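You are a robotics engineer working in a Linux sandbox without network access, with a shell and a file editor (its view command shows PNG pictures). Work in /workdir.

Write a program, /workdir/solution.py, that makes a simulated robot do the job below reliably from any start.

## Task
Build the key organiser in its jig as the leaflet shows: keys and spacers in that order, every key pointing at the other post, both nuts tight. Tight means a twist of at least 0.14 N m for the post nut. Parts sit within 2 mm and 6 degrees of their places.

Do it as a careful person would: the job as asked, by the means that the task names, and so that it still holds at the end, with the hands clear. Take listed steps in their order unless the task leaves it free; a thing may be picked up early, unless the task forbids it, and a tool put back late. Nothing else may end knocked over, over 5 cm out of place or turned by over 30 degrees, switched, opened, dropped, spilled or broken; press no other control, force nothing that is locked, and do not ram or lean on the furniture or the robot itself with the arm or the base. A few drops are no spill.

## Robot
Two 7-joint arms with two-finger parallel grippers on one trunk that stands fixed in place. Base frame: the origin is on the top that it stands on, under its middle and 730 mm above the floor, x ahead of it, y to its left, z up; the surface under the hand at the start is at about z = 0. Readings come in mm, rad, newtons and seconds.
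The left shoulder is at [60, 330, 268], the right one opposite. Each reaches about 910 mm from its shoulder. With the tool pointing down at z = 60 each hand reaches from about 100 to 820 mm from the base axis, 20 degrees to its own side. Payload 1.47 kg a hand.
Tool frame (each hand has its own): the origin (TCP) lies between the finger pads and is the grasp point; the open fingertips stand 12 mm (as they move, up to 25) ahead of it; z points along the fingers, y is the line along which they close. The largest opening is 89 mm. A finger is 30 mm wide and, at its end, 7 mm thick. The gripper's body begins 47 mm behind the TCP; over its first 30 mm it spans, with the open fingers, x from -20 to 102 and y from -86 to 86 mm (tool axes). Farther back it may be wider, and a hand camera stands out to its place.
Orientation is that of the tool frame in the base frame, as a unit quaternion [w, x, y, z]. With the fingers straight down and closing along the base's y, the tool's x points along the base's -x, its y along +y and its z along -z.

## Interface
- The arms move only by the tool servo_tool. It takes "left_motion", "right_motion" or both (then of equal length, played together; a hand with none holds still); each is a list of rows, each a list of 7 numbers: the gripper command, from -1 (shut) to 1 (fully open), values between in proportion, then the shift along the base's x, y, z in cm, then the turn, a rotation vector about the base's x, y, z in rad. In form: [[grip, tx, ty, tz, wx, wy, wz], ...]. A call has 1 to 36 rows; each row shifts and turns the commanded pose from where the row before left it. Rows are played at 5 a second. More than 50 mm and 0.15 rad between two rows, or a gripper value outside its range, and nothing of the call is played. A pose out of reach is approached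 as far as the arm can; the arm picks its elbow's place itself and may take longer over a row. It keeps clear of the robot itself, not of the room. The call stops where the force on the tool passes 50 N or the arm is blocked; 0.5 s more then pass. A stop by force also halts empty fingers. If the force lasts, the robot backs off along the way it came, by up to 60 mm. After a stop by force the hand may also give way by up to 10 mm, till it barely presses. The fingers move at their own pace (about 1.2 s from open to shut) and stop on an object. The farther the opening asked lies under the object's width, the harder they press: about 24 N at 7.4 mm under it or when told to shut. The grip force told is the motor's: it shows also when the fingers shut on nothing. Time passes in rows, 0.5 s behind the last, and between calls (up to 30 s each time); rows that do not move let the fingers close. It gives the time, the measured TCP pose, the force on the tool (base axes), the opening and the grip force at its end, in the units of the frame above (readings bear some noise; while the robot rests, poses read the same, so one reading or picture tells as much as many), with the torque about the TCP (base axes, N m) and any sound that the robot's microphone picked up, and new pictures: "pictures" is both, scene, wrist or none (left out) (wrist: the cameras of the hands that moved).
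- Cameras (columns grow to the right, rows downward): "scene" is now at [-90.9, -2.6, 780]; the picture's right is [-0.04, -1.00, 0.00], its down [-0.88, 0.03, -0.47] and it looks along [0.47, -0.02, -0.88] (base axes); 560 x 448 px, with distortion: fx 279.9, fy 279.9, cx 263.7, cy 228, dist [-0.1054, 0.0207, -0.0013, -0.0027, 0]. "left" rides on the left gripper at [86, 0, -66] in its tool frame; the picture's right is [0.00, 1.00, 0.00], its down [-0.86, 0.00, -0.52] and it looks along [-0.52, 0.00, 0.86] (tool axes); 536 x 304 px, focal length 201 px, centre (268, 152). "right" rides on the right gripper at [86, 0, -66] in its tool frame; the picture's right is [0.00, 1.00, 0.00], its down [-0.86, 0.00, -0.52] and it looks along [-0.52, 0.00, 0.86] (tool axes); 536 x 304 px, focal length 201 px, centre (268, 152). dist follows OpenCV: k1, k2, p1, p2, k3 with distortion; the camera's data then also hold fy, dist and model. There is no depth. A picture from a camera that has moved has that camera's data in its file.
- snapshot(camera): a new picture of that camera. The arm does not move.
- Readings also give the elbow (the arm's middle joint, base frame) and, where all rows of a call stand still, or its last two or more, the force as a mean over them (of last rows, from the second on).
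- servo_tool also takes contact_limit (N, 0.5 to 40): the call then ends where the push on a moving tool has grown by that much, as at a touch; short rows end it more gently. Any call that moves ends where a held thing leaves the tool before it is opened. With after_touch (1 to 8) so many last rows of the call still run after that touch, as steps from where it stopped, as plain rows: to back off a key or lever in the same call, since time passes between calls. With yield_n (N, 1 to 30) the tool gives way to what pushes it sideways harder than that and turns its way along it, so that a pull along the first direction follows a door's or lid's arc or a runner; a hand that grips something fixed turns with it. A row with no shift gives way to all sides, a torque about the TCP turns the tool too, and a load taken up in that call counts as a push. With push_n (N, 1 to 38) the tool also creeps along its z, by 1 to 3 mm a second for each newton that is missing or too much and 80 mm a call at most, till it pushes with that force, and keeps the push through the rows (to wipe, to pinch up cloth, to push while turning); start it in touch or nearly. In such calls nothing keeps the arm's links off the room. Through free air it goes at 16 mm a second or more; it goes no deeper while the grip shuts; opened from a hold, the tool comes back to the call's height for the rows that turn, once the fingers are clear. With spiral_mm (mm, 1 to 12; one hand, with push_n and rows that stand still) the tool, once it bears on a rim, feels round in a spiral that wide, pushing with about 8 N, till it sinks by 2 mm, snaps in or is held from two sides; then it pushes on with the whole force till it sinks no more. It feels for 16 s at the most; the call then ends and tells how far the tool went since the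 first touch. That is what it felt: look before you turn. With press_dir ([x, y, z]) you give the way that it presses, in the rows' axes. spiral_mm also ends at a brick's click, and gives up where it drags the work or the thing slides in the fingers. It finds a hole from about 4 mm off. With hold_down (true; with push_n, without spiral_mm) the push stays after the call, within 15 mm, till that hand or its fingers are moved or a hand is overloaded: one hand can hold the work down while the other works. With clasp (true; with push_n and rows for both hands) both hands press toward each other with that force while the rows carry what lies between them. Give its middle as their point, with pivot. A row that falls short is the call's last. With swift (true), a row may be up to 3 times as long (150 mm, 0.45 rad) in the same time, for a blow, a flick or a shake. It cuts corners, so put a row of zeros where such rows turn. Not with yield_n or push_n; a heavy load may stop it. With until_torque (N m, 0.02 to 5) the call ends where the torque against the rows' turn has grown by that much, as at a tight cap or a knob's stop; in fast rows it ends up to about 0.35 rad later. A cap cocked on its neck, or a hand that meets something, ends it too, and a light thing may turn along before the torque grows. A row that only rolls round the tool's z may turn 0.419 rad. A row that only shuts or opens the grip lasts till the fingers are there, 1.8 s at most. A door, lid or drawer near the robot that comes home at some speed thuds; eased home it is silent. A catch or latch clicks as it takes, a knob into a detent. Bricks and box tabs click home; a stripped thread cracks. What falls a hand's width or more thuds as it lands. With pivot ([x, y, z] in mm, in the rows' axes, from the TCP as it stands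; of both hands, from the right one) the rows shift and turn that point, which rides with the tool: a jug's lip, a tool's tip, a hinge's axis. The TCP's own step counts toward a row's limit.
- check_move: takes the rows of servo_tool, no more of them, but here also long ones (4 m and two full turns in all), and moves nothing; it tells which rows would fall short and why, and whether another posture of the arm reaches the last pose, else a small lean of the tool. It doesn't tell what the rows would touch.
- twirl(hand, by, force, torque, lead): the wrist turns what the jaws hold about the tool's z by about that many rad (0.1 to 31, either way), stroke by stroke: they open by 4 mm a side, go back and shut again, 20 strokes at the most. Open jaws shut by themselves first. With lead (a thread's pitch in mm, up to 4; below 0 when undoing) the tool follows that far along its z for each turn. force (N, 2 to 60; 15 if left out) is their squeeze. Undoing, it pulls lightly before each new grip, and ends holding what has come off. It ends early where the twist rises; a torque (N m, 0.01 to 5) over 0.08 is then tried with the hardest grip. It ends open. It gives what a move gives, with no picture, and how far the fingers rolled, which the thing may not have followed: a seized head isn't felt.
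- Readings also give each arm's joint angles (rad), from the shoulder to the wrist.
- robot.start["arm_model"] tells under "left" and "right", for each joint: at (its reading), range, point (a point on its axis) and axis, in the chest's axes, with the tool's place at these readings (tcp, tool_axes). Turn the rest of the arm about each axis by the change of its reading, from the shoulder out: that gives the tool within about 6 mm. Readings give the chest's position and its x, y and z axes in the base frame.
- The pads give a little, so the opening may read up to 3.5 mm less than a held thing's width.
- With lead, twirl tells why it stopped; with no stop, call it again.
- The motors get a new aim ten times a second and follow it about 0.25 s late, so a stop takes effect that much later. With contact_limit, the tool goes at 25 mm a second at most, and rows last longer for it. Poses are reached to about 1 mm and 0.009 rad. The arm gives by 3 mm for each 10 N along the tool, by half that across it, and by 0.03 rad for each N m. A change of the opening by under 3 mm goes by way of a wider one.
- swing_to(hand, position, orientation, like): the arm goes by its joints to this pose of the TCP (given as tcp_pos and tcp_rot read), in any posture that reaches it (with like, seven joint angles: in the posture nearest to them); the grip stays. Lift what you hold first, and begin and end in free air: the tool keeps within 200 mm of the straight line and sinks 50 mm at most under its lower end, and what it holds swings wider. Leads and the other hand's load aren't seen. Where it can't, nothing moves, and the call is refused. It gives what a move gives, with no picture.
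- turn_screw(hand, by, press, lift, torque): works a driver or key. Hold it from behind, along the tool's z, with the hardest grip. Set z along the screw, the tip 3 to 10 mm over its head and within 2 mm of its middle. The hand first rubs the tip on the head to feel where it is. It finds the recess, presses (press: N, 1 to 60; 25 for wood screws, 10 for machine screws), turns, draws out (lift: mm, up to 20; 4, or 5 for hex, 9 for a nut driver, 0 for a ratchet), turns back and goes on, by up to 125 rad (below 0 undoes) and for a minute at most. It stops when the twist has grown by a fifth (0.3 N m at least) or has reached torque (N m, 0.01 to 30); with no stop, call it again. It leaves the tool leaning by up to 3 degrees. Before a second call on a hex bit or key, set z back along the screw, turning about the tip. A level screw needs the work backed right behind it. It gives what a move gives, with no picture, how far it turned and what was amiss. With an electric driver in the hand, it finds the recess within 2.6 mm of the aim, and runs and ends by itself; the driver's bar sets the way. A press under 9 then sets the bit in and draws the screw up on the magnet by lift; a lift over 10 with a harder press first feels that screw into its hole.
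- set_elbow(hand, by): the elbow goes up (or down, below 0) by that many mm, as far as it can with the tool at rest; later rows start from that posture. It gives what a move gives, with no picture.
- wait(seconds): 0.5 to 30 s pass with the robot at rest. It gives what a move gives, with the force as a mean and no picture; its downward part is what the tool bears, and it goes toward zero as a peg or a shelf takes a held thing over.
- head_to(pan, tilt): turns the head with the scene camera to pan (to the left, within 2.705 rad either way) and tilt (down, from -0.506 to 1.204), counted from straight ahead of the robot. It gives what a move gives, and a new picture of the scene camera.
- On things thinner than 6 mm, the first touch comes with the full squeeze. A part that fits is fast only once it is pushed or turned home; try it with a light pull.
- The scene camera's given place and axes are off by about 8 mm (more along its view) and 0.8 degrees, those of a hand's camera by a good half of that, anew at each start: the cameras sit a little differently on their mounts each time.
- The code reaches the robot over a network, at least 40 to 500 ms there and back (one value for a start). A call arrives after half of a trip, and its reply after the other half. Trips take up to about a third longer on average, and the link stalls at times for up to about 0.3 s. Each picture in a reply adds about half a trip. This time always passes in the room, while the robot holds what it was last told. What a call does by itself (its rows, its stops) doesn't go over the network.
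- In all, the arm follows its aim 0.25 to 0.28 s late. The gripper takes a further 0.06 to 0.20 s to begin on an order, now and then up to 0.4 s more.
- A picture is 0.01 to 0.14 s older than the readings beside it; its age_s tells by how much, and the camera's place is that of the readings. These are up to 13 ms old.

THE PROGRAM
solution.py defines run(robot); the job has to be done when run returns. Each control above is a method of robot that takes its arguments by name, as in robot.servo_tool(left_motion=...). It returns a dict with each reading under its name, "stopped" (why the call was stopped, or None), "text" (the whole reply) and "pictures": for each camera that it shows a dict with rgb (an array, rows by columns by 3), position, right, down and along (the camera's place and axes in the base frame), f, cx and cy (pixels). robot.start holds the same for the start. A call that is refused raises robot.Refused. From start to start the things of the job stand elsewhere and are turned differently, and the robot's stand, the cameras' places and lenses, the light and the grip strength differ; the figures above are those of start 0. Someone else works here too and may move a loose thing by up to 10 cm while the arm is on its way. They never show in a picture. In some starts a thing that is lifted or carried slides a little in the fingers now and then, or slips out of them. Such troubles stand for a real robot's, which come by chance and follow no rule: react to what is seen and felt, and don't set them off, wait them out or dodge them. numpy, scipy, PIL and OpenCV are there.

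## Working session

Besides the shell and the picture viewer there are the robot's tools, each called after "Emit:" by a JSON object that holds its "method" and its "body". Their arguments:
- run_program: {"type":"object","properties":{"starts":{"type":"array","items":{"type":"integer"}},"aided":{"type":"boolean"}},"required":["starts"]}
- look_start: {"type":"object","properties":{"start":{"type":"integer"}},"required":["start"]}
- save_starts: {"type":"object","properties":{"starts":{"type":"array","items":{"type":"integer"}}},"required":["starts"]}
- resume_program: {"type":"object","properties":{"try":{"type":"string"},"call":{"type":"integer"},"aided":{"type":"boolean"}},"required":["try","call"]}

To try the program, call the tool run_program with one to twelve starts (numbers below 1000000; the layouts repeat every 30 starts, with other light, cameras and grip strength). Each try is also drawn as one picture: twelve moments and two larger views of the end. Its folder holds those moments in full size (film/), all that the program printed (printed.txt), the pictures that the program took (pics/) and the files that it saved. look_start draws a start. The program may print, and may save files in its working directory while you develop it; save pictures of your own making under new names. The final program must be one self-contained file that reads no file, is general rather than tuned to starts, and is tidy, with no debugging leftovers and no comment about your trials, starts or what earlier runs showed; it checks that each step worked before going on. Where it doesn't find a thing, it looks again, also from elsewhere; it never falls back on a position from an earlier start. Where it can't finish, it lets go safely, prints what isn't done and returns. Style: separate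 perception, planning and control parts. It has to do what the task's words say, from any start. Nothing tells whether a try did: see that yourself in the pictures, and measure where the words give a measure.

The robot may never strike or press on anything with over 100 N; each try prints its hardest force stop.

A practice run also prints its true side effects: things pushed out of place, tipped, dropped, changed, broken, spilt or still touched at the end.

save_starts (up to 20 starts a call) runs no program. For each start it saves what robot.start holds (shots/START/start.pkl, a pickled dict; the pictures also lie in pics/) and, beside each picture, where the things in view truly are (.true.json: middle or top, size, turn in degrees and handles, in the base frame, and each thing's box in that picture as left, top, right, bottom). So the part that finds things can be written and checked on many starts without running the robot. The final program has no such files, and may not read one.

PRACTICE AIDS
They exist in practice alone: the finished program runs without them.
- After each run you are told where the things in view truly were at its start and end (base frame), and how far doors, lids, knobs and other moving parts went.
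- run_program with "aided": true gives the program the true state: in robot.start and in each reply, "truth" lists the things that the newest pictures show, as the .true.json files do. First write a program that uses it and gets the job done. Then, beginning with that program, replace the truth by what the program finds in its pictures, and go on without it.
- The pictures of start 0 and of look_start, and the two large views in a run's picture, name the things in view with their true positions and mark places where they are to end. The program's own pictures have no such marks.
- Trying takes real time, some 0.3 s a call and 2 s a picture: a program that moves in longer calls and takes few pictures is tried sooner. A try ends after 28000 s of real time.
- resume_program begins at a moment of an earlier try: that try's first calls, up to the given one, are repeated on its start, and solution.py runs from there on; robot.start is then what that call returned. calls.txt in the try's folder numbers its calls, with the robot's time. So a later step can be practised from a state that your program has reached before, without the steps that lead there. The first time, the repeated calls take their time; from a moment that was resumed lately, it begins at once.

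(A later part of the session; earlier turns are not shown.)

View /workdir/view/scenes0.png

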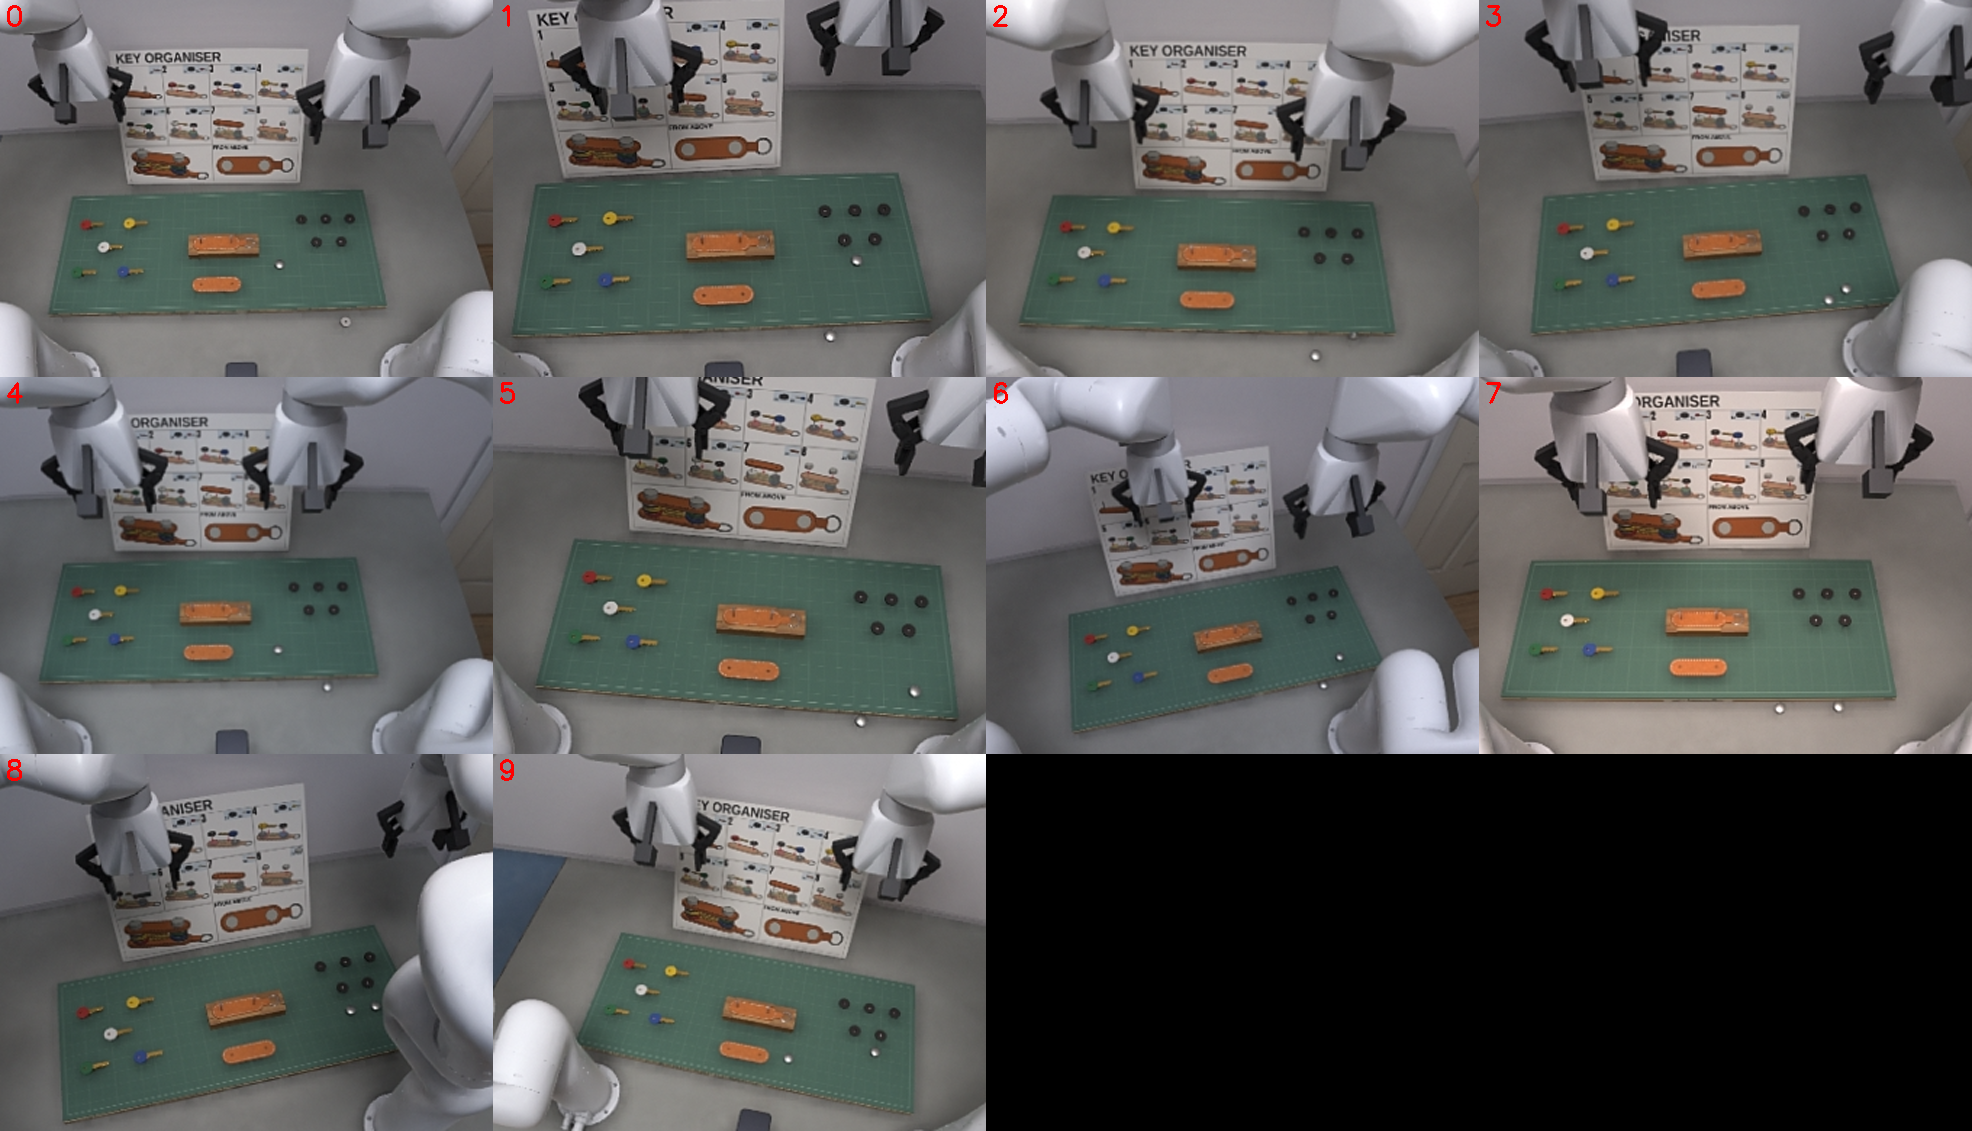

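View /workdir/view/scenes1.png

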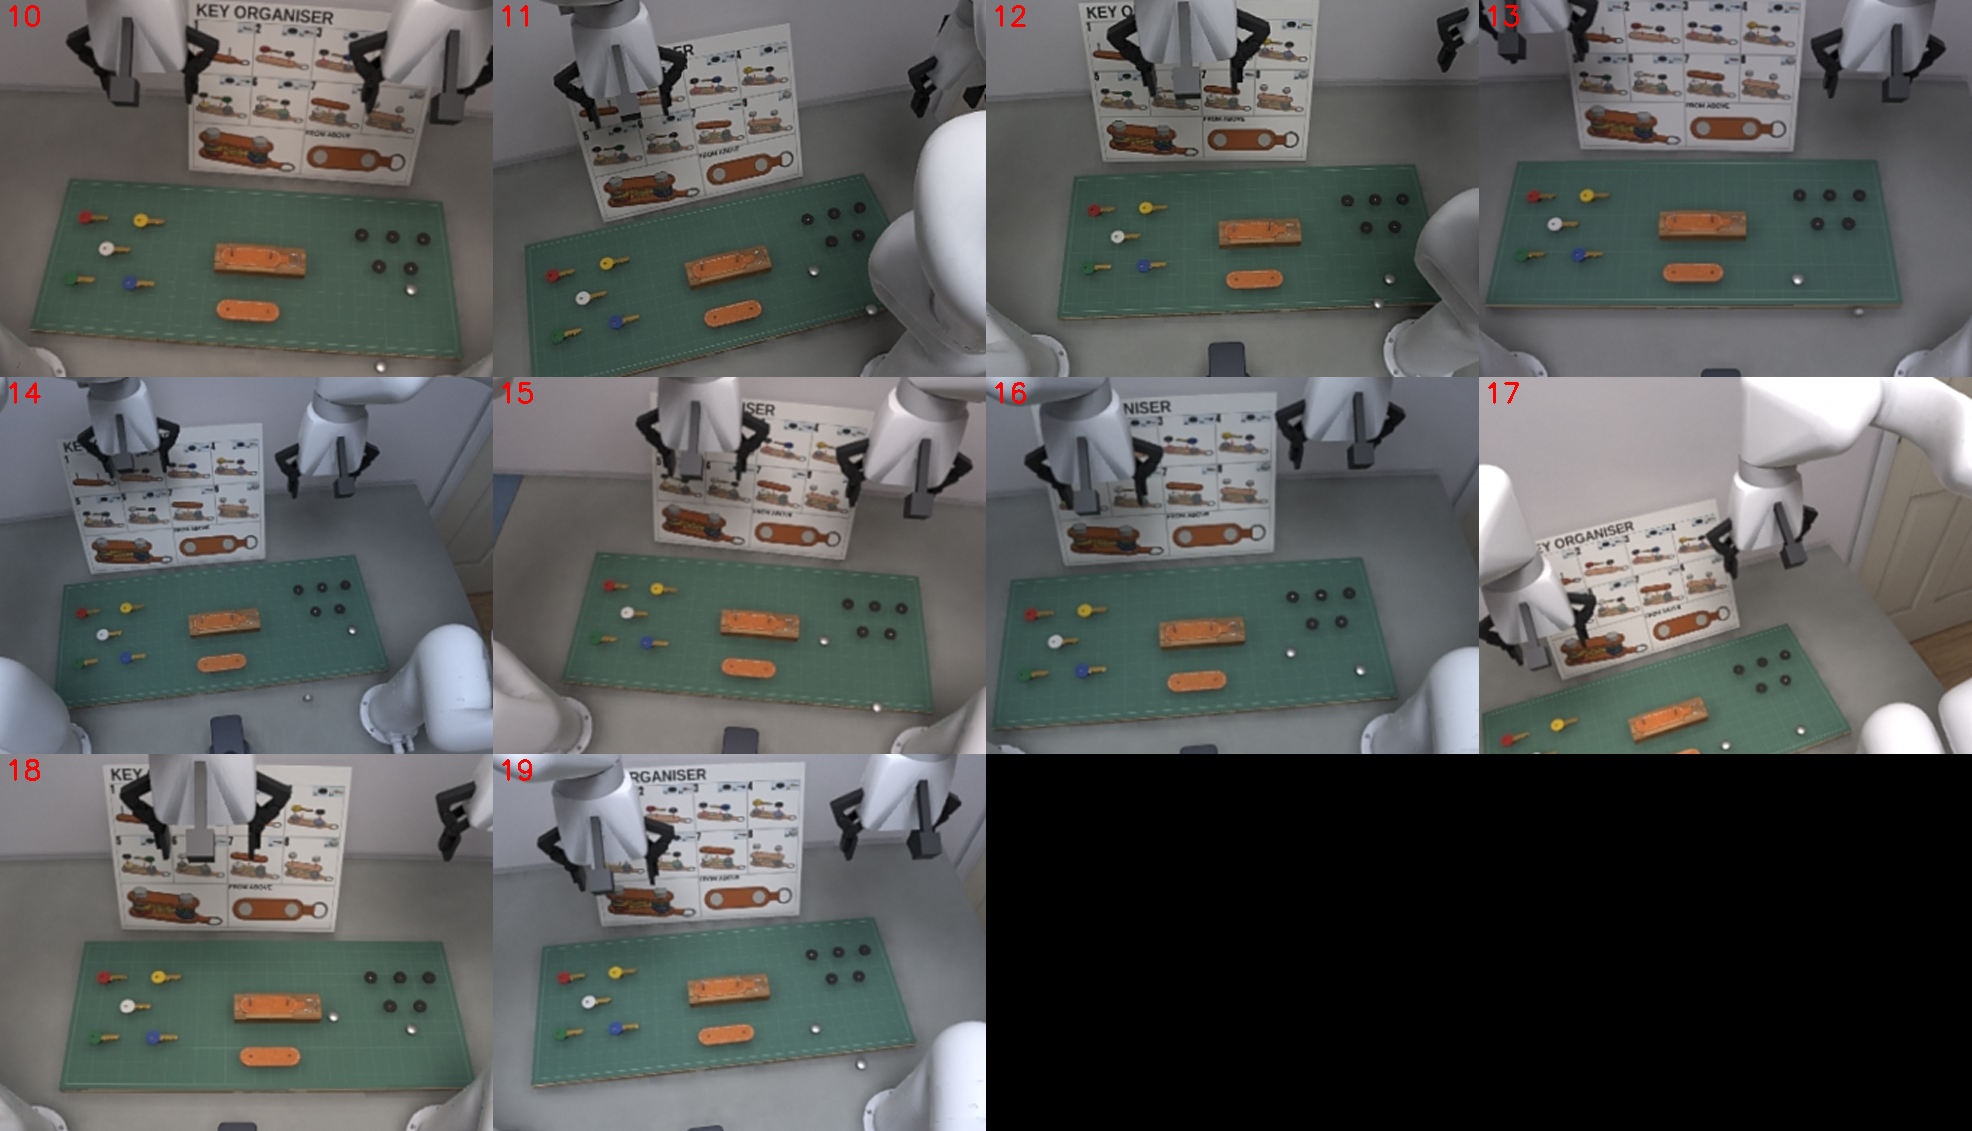

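```bash
cd /workdir; mkdir -p dev; cat > dev/base.py <<'E'
import numpy as np, cv2, pickle, math
from scipy.spatial.transform import Rotation as Rot

DOWN = np.array([[-1.,0,0],[0,1,0],[0,0,-1]])
CAM_P = np.array([86.,0,-66])
def q2R(q): return Rot.from_quat([q[1],q[2],q[3],q[0]]).as_matrix()
def R2q(R):
    x,y,z,w=Rot.from_matrix(R).as_quat(); return [w,x,y,z]
def Rz(a): return Rot.from_euler('z',a,degrees=True).as_matrix()
def Ry(a): return Rot.from_euler('y',a,degrees=True).as_matrix()
def Rx(a): return Rot.from_euler('x',a,degrees=True).as_matrix()
def gcmd(w): return float(np.clip(w/89*2-1,-1,1))
class Arm:
    def __init__(s,robot,side):
        s.r=robot; s.side=side; s.last=robot.start
        s.p=np.array(robot.start[side+'_tcp_pos'],float); s.R=q2R(robot.start[side+'_tcp_rot']); s.g=gcmd(robot.start[side+'_grip_width'])
    def meas(s): return np.array(s.last[s.side+'_tcp_pos'],float), q2R(s.last[s.side+'_tcp_rot'])
    def rows(s,rows,**k):
        s.last=s.r.servo_tool(**{s.side+'_motion':[list(map(float,r)) for r in rows]},**k)
        return s.last
    def go(s,p=None,R=None,w=None,step=40,hold=0,**k):
        p=s.p if p is None else np.array(p,float); R=s.R if R is None else R
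        if w is not None: s.g=gcmd(w)
        d=p-s.p; rv=Rot.from_matrix(R@s.R.T).as_rotvec()
        n=max(1,int(np.ceil(max(np.linalg.norm(d)/step,np.linalg.norm(rv)/0.14))))
        rows=[[s.g,*(d/n/10),*(rv/n)]]*n+[[s.g,0,0,0,0,0,0]]*hold
        while len(rows)>36:
            s.rows(rows[:36]); rows=rows[36:]
        r=s.rows(rows,**k)
        s.p,s.R=p,R
        if r['stopped']:
            s.p,s.R=s.meas()
        return r
    def cam_to(s,c,R,**k):
        return s.go(np.array(c,float)-R@CAM_P,R,**k)
def find(tr,name): return [t for t in (tr['things'] if isinstance(tr,dict) else tr) if t['name']==name]
E
cat > dev/e1.py <<'E'
def run(robot):
    tr=robot.start['truth']
    print(type(tr), robot.start.keys())
    L=Arm(robot,'left'); Rr=Arm(robot,'right')
    lf=np.array(find(tr,'key organiser leaflet')[0]['centre'])
    B=np.array(find(tr,'key organiser work board')[0]['centre'])
    Rr.go([300,-330,300])
    R=Ry(-25)@DOWN
    n=np.array([np.sin(np.radians(56)),0,-np.cos(np.radians(56))])
    up=np.array([-n[2],0,n[0]])
    c0=lf+[-25,0,0]
    r=L.cam_to(c0-n*260+up*40,R,pictures='wrist'); print(r['text'])
    for u in (110,20,-60):
        for y in (150,50,-50,-150):
            r=L.cam_to(c0-n*165+up*u+[0,y,0],R,pictures='wrist'); print(r['stopped'],r['left_tcp_pos'],L.p)
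    L.go([350,100,200],DOWN)
    for dy in (-25,25):
        r=L.go([B[0]-5,B[1]+dy,100],DOWN,pictures='wrist')
    r=L.go([B[0]+20,B[1],95],DOWN,pictures='wrist')
    r=L.go([B[0]-95,B[1],100],DOWN)
    r=L.go([B[0]-95,B[1],60],DOWN,pictures='wrist')
    r=L.go([B[0]-60,B[1]+190,70],DOWN,pictures='wrist')
    r=L.go([B[0]-60,B[1]+190,45],DOWN,pictures='wrist')
    r=L.go([B[0]-60,B[1]+190,100],Ry(31)@DOWN,pictures='wrist')
    r=L.go([B[0]-60,B[1]+290,200],DOWN)
    r=Rr.go([B[0],B[1]-240,100],DOWN,pictures='wrist')
    r=Rr.go([B[0],B[1]-217,45],DOWN,pictures='wrist')
    r=Rr.go([B[0],B[1]-217,100],DOWN)
    for t in find(tr,'post nut'):
        c=np.array(t['centre'])
        Rr.go([c[0],c[1],100])
        r=Rr.go([c[0],c[1],c[2]+30],pictures='wrist'); print(r['text'])
        Rr.go([c[0],c[1],100])
    print(r['truth'])
E
cat dev/base.py dev/e1.py > solution.py
```

```text
(no output)
```

Emit:
{"method": "run_program", "body": {"starts": [0], "aided": true}}

```text
start 0: the program ran to its end; ended at 60 s after 33 calls; force stops 0; side effects: none; picture: runs/004_start0/film.png
truly, at the start (base frame, mm): house key middle [410.0, 328.0, 25.0], turned -90.0 degrees; key spacer middle [410.0, -144.0, 25.0], turned -90.0 degrees; house key middle [290.0, 228.0, 25.0], turned -90.0 degrees; key spacer middle [410.0, -199.0, 25.0], turned -90.0 degrees; house key middle [410.0, 228.0, 25.0], turned -90.0 degrees; key spacer middle [410.0, -254.0, 25.0], turned -90.0 degrees; house key middle [290.0, 328.0, 25.0], turned -90.0 degrees; key spacer middle [350.0, -171.0, 25.0], turned -90.0 degrees; house key middle [350.0, 278.0, 25.0], turned -90.0 degrees; key spacer middle [350.0, -226.0, 25.0], turned -90.0 degrees; organiser cover middle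 [255.0, 46.0, 25.0], turned -90.0 degrees; post nut middle [301.0, -87.0, 20.0], turned -14.0 degrees; post nut middle [172.0, -214.0, 5.0], turned -161.0 degrees; key organiser leaflet middle [630.0, 54.0, 133.0], turned -91.0 degrees; organiser back middle [345.0, 29.0, 52.0], turned -90.0 degrees; key organiser work board middle [350.0, 46.0, 19.0], turned -90.0 degrees
truly, at the end (base frame, mm): house key middle [410.0, 328.0, 25.0], turned -90.0 degrees; key spacer middle [410.0, -144.0, 25.0], turned -90.0 degrees; house key middle [290.0, 228.0, 25.0], turned -90.0 degrees; key spacer middle [410.0, -199.0, 25.0], turned -90.0 degrees; house key middle [410.0, 228.0, 25.0], turned -90.0 degrees; key spacer middle [410.0, -254.0, 25.0], turned -90.0 degrees; house key middle [290.0, 328.0, 25.0], turned -90.0 degrees; key spacer middle [350.0, -171.0, 25.0], turned -90.0 degrees; house key middle [350.0, 278.0, 25.0], turned -90.0 degrees; key spacer middle [350.0, -226.0, 25.0], turned -90.0 degrees; organiser cover middle [255.0, 46.0, 25.0], turned -90.0 degrees; post nut middle [301.0, -87.0, 20.0], turned -14.0 degrees; post nut middle [172.0, -214.0, 5.0], turned -161.0 degrees; organiser back middle [345.0, 29.0, 52.0], turned -90.0 degrees; key organiser work board middle [350.0, 46.0, 19.0], turned -90.0 degrees
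-2.021, -1.375, 3.163, -1.363, 2.016, -1.511]
right_elbow: [120.4, -597.1, 151.3]
right hand out of reach, approached as far as the arm can: row 2 (row 2: joint 2, 4 at its end (1 is at the shoulder); short by 32.0 mm and 0.0 rad)
right joints allow a turn about the tool's z of: [4.538, -0.349]
chest position: [-0.1, 0.1, 268.0]
chest axes: [[1.0, 0.0001, 0.0], [-0.0001, 1.0, 0.0], [0.0, 0.0, 1.0]]
head pan, tilt: [-0.038, 1.082]
[{'name': 'house key', 'centre': [410.0, 328.0, 25.0], 'size': [55.0, 25.0, 4.0], 'yaw': -90.0, 'tilt': 0, 'foot_top_z': [23.0, 27.0]}, {'name': 'key spacer', 'centre': [410.0, -144.0, 25.0], 'size': [24.0, 23.0, 4.0], 'yaw': -90.0, 'tilt': 0, 'foot_top_z': [23.0, 27.0]}, {'name': 'house key', 'centre': [290.0, 228.0, 25.0], 'size': [55.0, 25.0, 4.0], 'yaw': -90.0, 'tilt': 0, 'foot_top_z': [23.0, 27.0]}, {'name': 'key spacer', 'centre': [410.0, -199.0, 25.0], 'size': [24.0, 23.0, 4.0], 'yaw': -90.0, 'tilt': 0, 'foot_top_z': [23.0, 27.0]}, {'name': 'house key', 'centre': [410.0, 228.0, 25.0], 'size': [55.0, 25.0, 4.0], 'yaw': -90.0, 'tilt': 0, 'foot_top_z': [23.0, 27.0]}, {'name': 'key spacer', 'centre': [410.0, -254.0, 25.0], 'size': [24.0, 23.0, 4.0], 'yaw': -90.0, 'tilt': 0, 'foot_top_z': [23.0, 27.0]}, {'name': 'house key', 'centre': [290.0, 328.0, 25.0], 'size': [55.0, 25.0, 4.0], 'yaw': -90.0, 'tilt': 0, 'foot_top_z': [23.0, 27.0]}, {'name': 'key spacer', 'centre': [350.0, -171.0, 25.0], 'size': [24.0, 23.0, 4.0], 'yaw': -90.0, 'tilt': 0, 'foot_top_z': [23.0, 27.0]}, {'name': 'house key', 'centre': [350.0, 278.0, 25.0], 'size': [55.0, 25.0, 4.0], 'yaw': -90.0, 'tilt': 0, 'foot_top_z': [23.0, 27.0]}, {'name': 'key spacer', 'centre': [350.0, -226.0, 25.0], 'size': [24.0, 23.0, 4.0], 'yaw': -90.0, 'tilt': 0, 'foot_top_z': [23.0, 27.0]}, {'name':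 'organiser cover', 'centre': [255.0, 46.0, 25.0], 'size': [100.0, 32.0, 4.0], 'yaw': -90.0, 'tilt': 0, 'foot_top_z': [23.0, 27.0]}, {'name': 'post nut', 'centre': [301.0, -87.0, 20.0], 'size': [20.0, 19.0, 10.0], 'yaw': -14.0, 'tilt': 0, 'foot_top_z': [15.0, 25.0]}, {'name': 'post nut', 'centre': [172.0, -214.0, 5.0], 'size': [20.0, 19.0, 10.0], 'yaw': -161.0, 'tilt': 180, 'foot_top_z': [0.0, 10.0]}, {'name': 'organiser back', 'centre': [345.0, 29.0, 52.0], 'size': [134.0, 32.0, 35.0], 'yaw': -90.0, 'tilt': 0, 'foot_top_z': [34.0, 69.0]}, {'name': 'key organiser work board', 'centre': [350.0, 46.0, 19.0], 'size': [700.0, 300.0, 38.0], 'yaw': -90.0, 'tilt': 0, 'foot_top_z': [0.0, 39.0]}]
```

```bash
cd /workdir; ls runs/004_start0 runs/004_start0/pics | head -100; cat runs/004_start0/calls.txt | cut -c1-200 | head -8; grep -v "^\[{" runs/004_start0/printed.txt | cut -c1-250 | head -70
```

```text
runs/004_start0:
calls.txt
film
film.png
pics
printed.txt
solution.py

runs/004_start0/pics:
000_left.json
000_left.png
000_right.json
000_right.png
000_scene.json
000_scene.png
002_left.json
002_left.png
003_left.json
003_left.png
005_left.json
005_left.png
006_left.json
006_left.png
007_left.json
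007_left.png
008_left.json
008_left.png
010_left.json
010_left.png
011_left.json
011_left.png
012_left.json
012_left.png
013_left.json
013_left.png
015_left.json
015_left.png
016_left.json
016_left.png
017_left.json
017_left.png
020_left.json
020_left.png
021_left.json
021_left.png
023_left.json
023_left.png
025_left.json
025_left.png
026_left.json
026_left.png
028_left.json
028_left.png
029_left.json
029_left.png
032_right.json
032_right.png
033_right.json
033_right.png
037_right.json
037_right.png
041_right.json
041_right.png
1 1.7 s servo_tool
2 3.8 s servo_tool
3 5.8 s servo_tool
4 7.4 s servo_tool
5 8.9 s servo_tool
6 10.5 s servo_tool
7 13.2 s servo_tool
8 14.7 s servo_tool
<class 'list'> dict_keys(['stopped', 'text', 'time', 'left_tcp_pos', 'left_tcp_rot', 'left_force', 'left_ft_torque', 'left_grip_width', 'left_finger_force', 'left_joint angles', 'left_elbow', 'right_tcp_pos', 'right_tcp_rot', 'right_force', 'right_ft
time: 3.8
left_tcp_pos: [515.9, 54.4, 287.3]
left_tcp_rot: [0.215, 0.001, 0.977, -0.001]
left_force: [0.6, -0.6, -0.1]
left_ft_torque: [-0.01, 0.05, 0.03]
left_grip_width: 88.8
left_finger_force: 0.1
left_joint angles: [1.354, -0.087, -0.71, 2.068, -0.424, 0.826, -2.267]
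left_elbow: [95.4, 323.9, 561.0]
right_tcp_pos: [299.3, -331.2, 300.1]
right_tcp_rot: [0.0, 0.0, 1.0, 0.0]
right_force: [0.7, -0.6, 0.1]
right_ft_torque: [0.01, -0.01, -0.02]
right_grip_width: 88.9
right_finger_force: 0.0
right_joint angles: [0.859, -1.037, -0.513, 2.48, -0.436, 1.63, -2.59]
right_elbow: [-71.9, -519.7, 457.4]
left joints allow a turn about the tool's z of: [1.222, -5.236]
chest position: [-0.1, 0.0, 268.0]
chest axes: [[1.0, -0.0001, 0.0], [0.0001, 1.0, 0.0], [0.0, 0.0, 1.0]]
head pan, tilt: [-0.038, 1.082]
None [635.0, 203.8, 292.8] [635.55529487 204.         292.98981862]
None [636.9, 108.1, 292.5] [635.55529487 104.         292.98981862]
None [637.3, 3.6, 291.5] [635.55529487   4.         292.98981862]
None [636.6, -94.6, 290.4] [635.55529487 -96.         292.98981862]
None [588.6, 202.2, 217.2] [585.22793356 204.         218.37643709]
None [586.5, 106.0, 215.6] [585.22793356 104.         218.37643709]
None [584.4, 3.7, 220.9] [585.22793356   4.         218.37643709]
None [582.9, -92.1, 220.1] [585.22793356 -96.         218.37643709]
None [542.4, 202.2, 154.3] [540.49250128 204.         152.05343128]
None [541.6, 105.5, 151.8] [540.49250128 104.         152.05343128]
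None [540.1, 5.1, 153.7] [540.49250128   4.         152.05343128]
None [541.7, -95.0, 152.0] [540.49250128 -96.         152.05343128]
time: 53.4
left_tcp_pos: [291.8, 336.8, 200.6]
left_tcp_rot: [-0.002, -0.002, 1.0, 0.0]
left_force: [0.8, 0.2, -1.0]
left_ft_torque: [-0.03, -0.01, 0.02]
left_grip_width: 88.8
left_finger_force: 0.0
left_joint angles: [0.859, -1.162, -0.698, 2.758, -0.632, 1.47, -2.525]
left_elbow: [-78.3, 543.2, 422.3]
right_tcp_pos: [300.8, -86.6, 48.6]
right_tcp_rot: [-0.001, 0.0, 1.0, -0.001]
right_force: [0.2, -0.7, 0.2]
right_ft_torque: [0.0, 0.0, 0.01]
right_grip_width: 88.9
right_finger_force: 0.0
right_joint angles: [1.436, -0.056, -0.658, 2.704, -0.075, 0.485, -2.297]
right_elbow: [96.4, -312.0, 564.3]
right joints allow a turn about the tool's z of: [5.236, -0.698]
chest position: [-0.1, 0.0, 268.0]
chest axes: [[1.0, 0.0, 0.0], [0.0, 1.0, 0.0], [0.0, 0.0, 1.0]]
head pan, tilt: [-0.038, 1.082]
time: 58.0
left_tcp_pos: [291.7, 337.0, 200.6]
left_tcp_rot: [-0.002, -0.002, 1.0, -0.001]
left_force: [-0.1, -0.5, 0.1]
left_ft_torque: [0.03, 0.04, -0.01]
left_grip_width: 88.8
left_finger_force: 0.1
left_joint angles: [0.859, -1.162, -0.698, 2.758, -0.632, 1.47, -2.525]
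left_elbow: [-78.7, 544.1, 420.5]
right_tcp_pos: [173.8, -213.9, 64.9]
right_tcp_rot: [-0.001, 0.0, 1.0, 0.0]
right_force: [-0.5, 0.3, -0.1]
right_ft_torque: [-0.01, -0.01, 0.01]
right_grip_width: 88.9
right_finger_force: 0.0
```

```bash
cd /workdir; cat > dev/mont.py <<'E'
import sys,cv2,numpy as np
def mont(files,out,cols=2,scale=1.8,rot=True,crop=None):
    ims=[]
    for f in files:
        im=cv2.imread(f) if isinstance(f,str) else f
        if crop: im=im[crop[1]:crop[3],crop[0]:crop[2]]
        if rot: im=im[::-1,::-1]
        im=cv2.resize(im,None,fx=scale,fy=scale,interpolation=cv2.INTER_CUBIC)
        if isinstance(f,str): cv2.putText(im,f.split('/')[-1][:-4],(3,14),0,0.5,(0,255,255),1)
        ims.append(im)
    H=max(i.shape[0] for i in ims); W=max(i.shape[1] for i in ims)
    ims=[cv2.copyMakeBorder(i,0,H-i.shape[0],0,W-i.shape[1],0) for i in ims]
    while len(ims)%cols: ims.append(np.zeros_like(ims[0]))
    cv2.imwrite(out,np.vstack([np.hstack(ims[i:i+cols]) for i in range(0,len(ims),cols)]))
if __name__=='__main__':
    mont(sys.argv[4:],sys.argv[1],int(sys.argv[2]),float(sys.argv[3]))
E
P=runs/004_start0/pics; python3 dev/mont.py view/a.png 2 1.8 $P/002_left.png $P/003_left.png $P/005_left.png $P/006_left.png;  python3 dev/mont.py view/b.png 2 1.8 $P/008_left.png $P/010_left.png $P/011_left.png $P/012_left.png $P/015_left.png $P/016_left.png
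```

```text
(no output)
```

View /workdir/view/a.png

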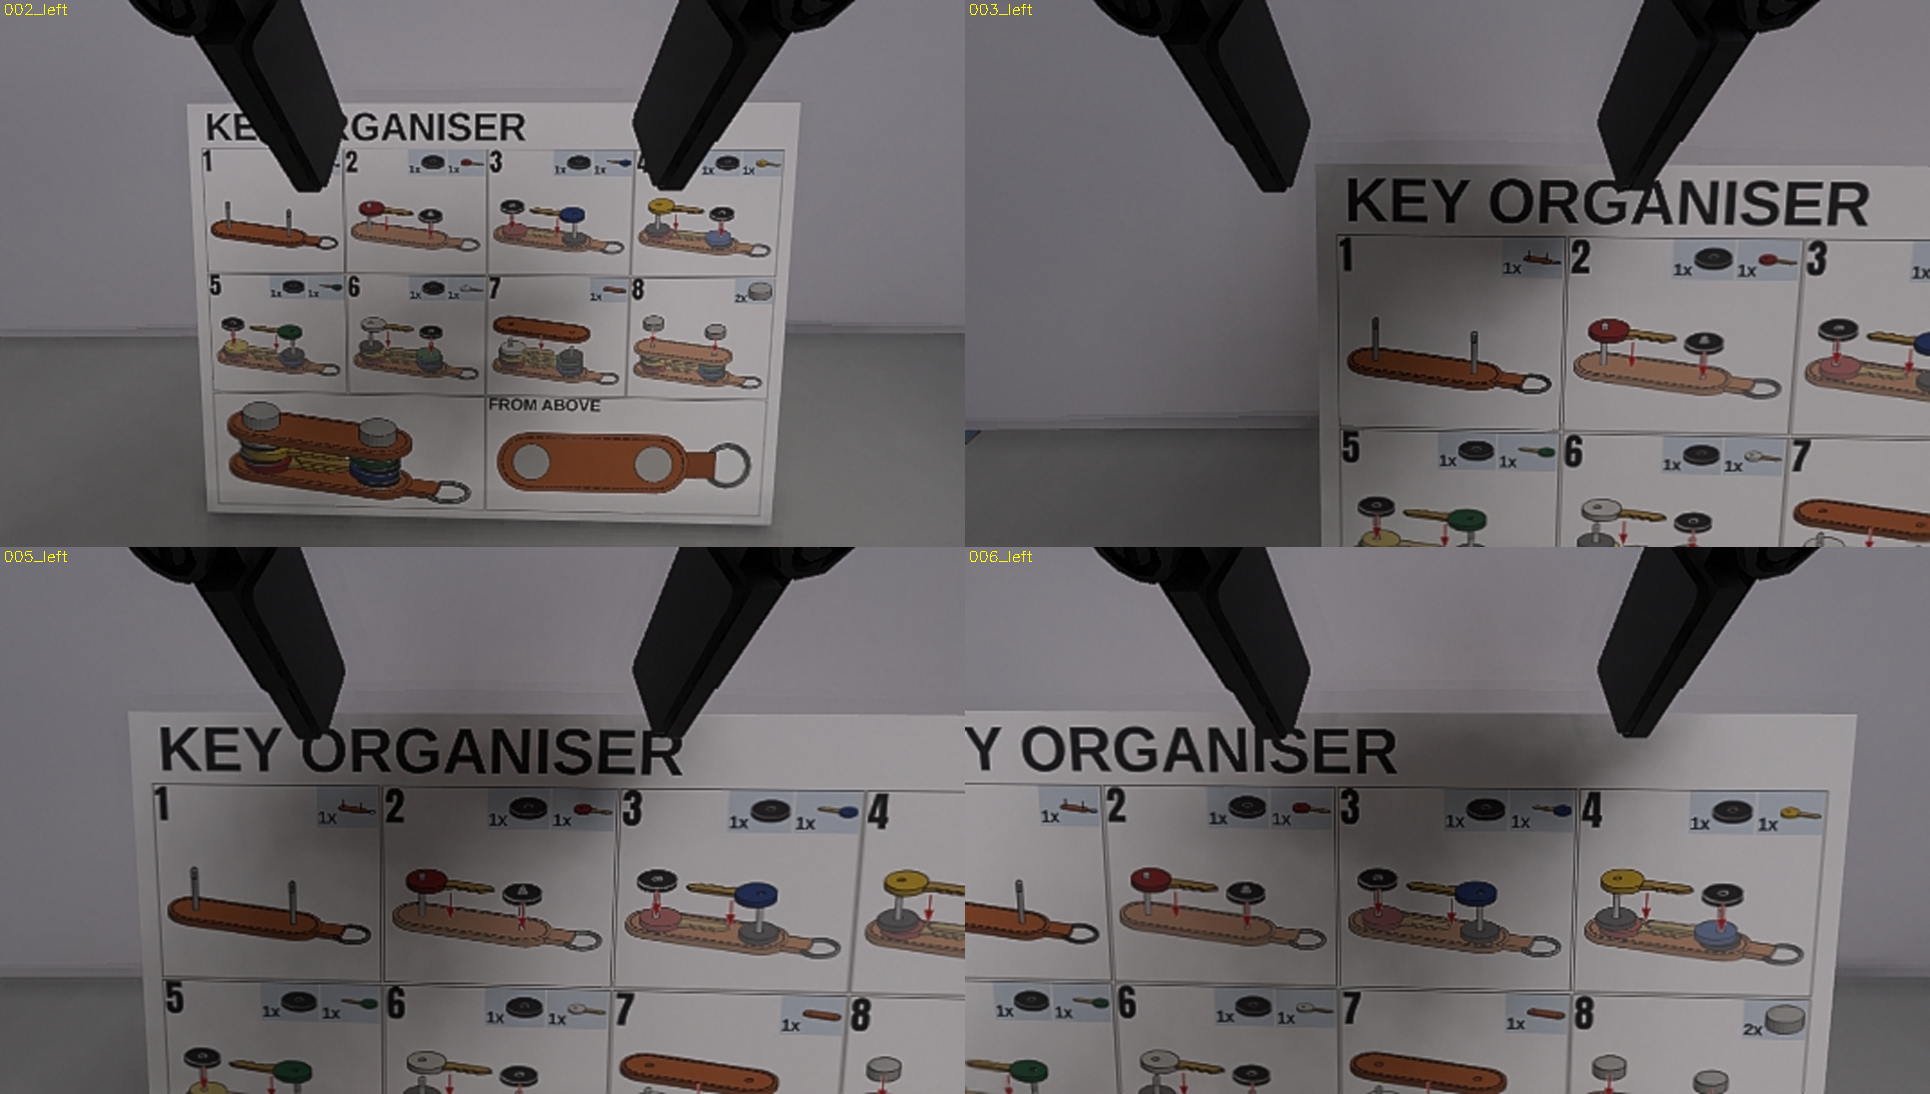

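View /workdir/view/b.png

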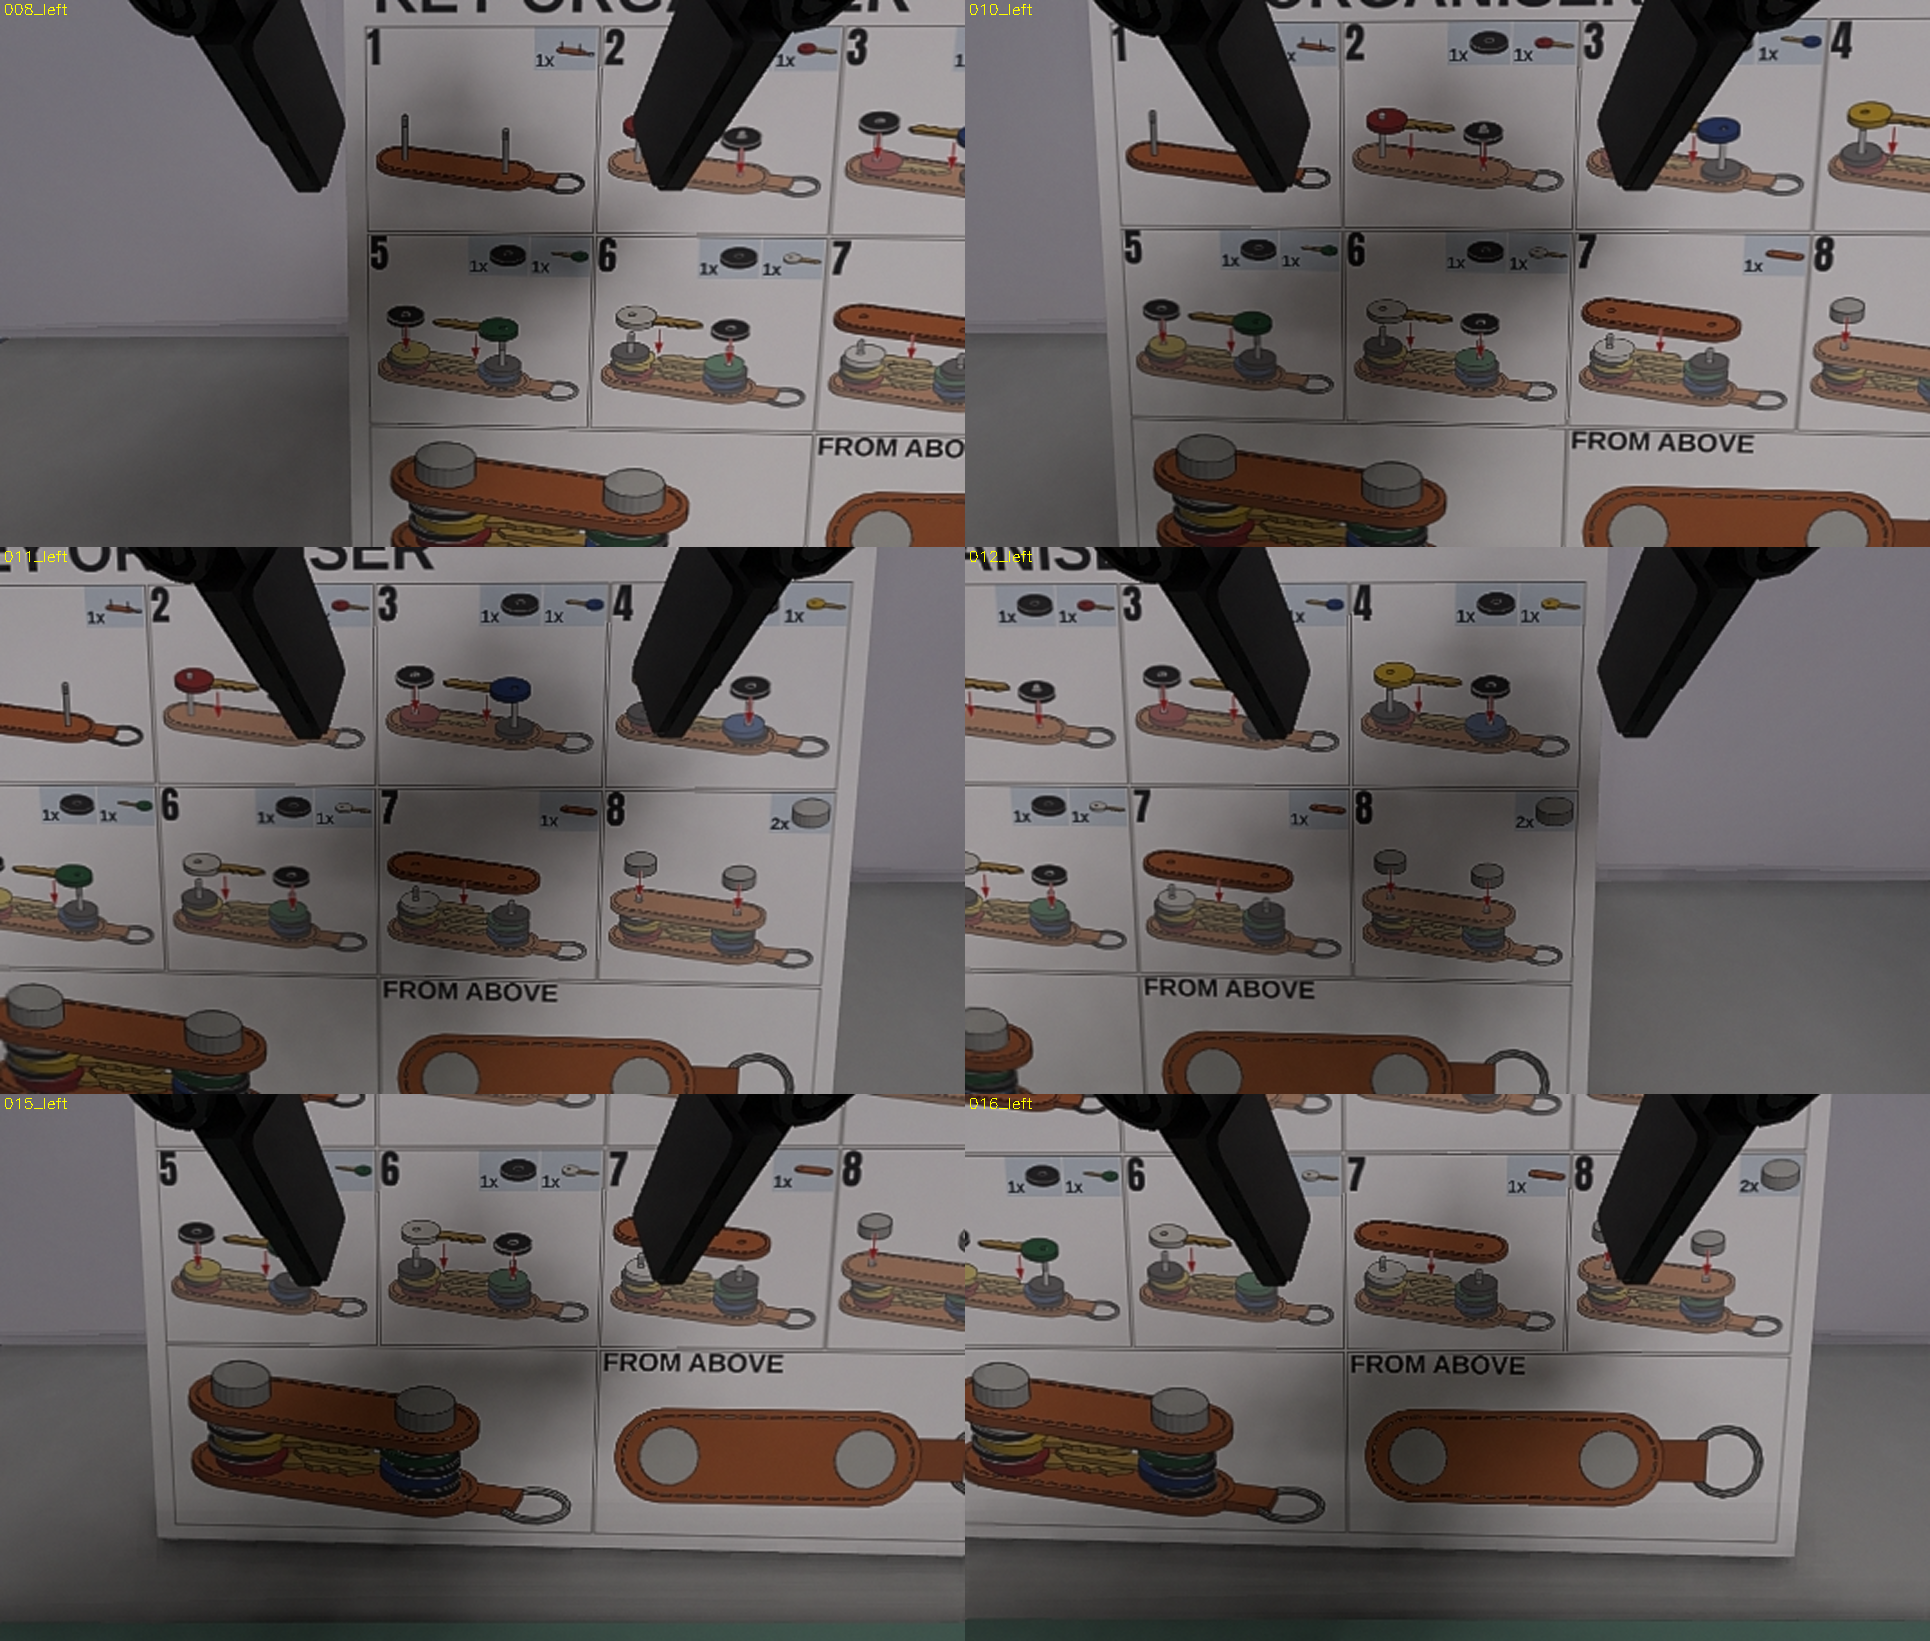

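```bash
cd /workdir; P=runs/004_start0/pics; python3 dev/mont.py view/a.png 2 1.8 $P/020_left.png $P/023_left.png $P/025_left.png $P/028_left.png $P/029_left.png $P/033_right.png $P/037_right.png $P/041_right.png
```

```text
(no output)
```

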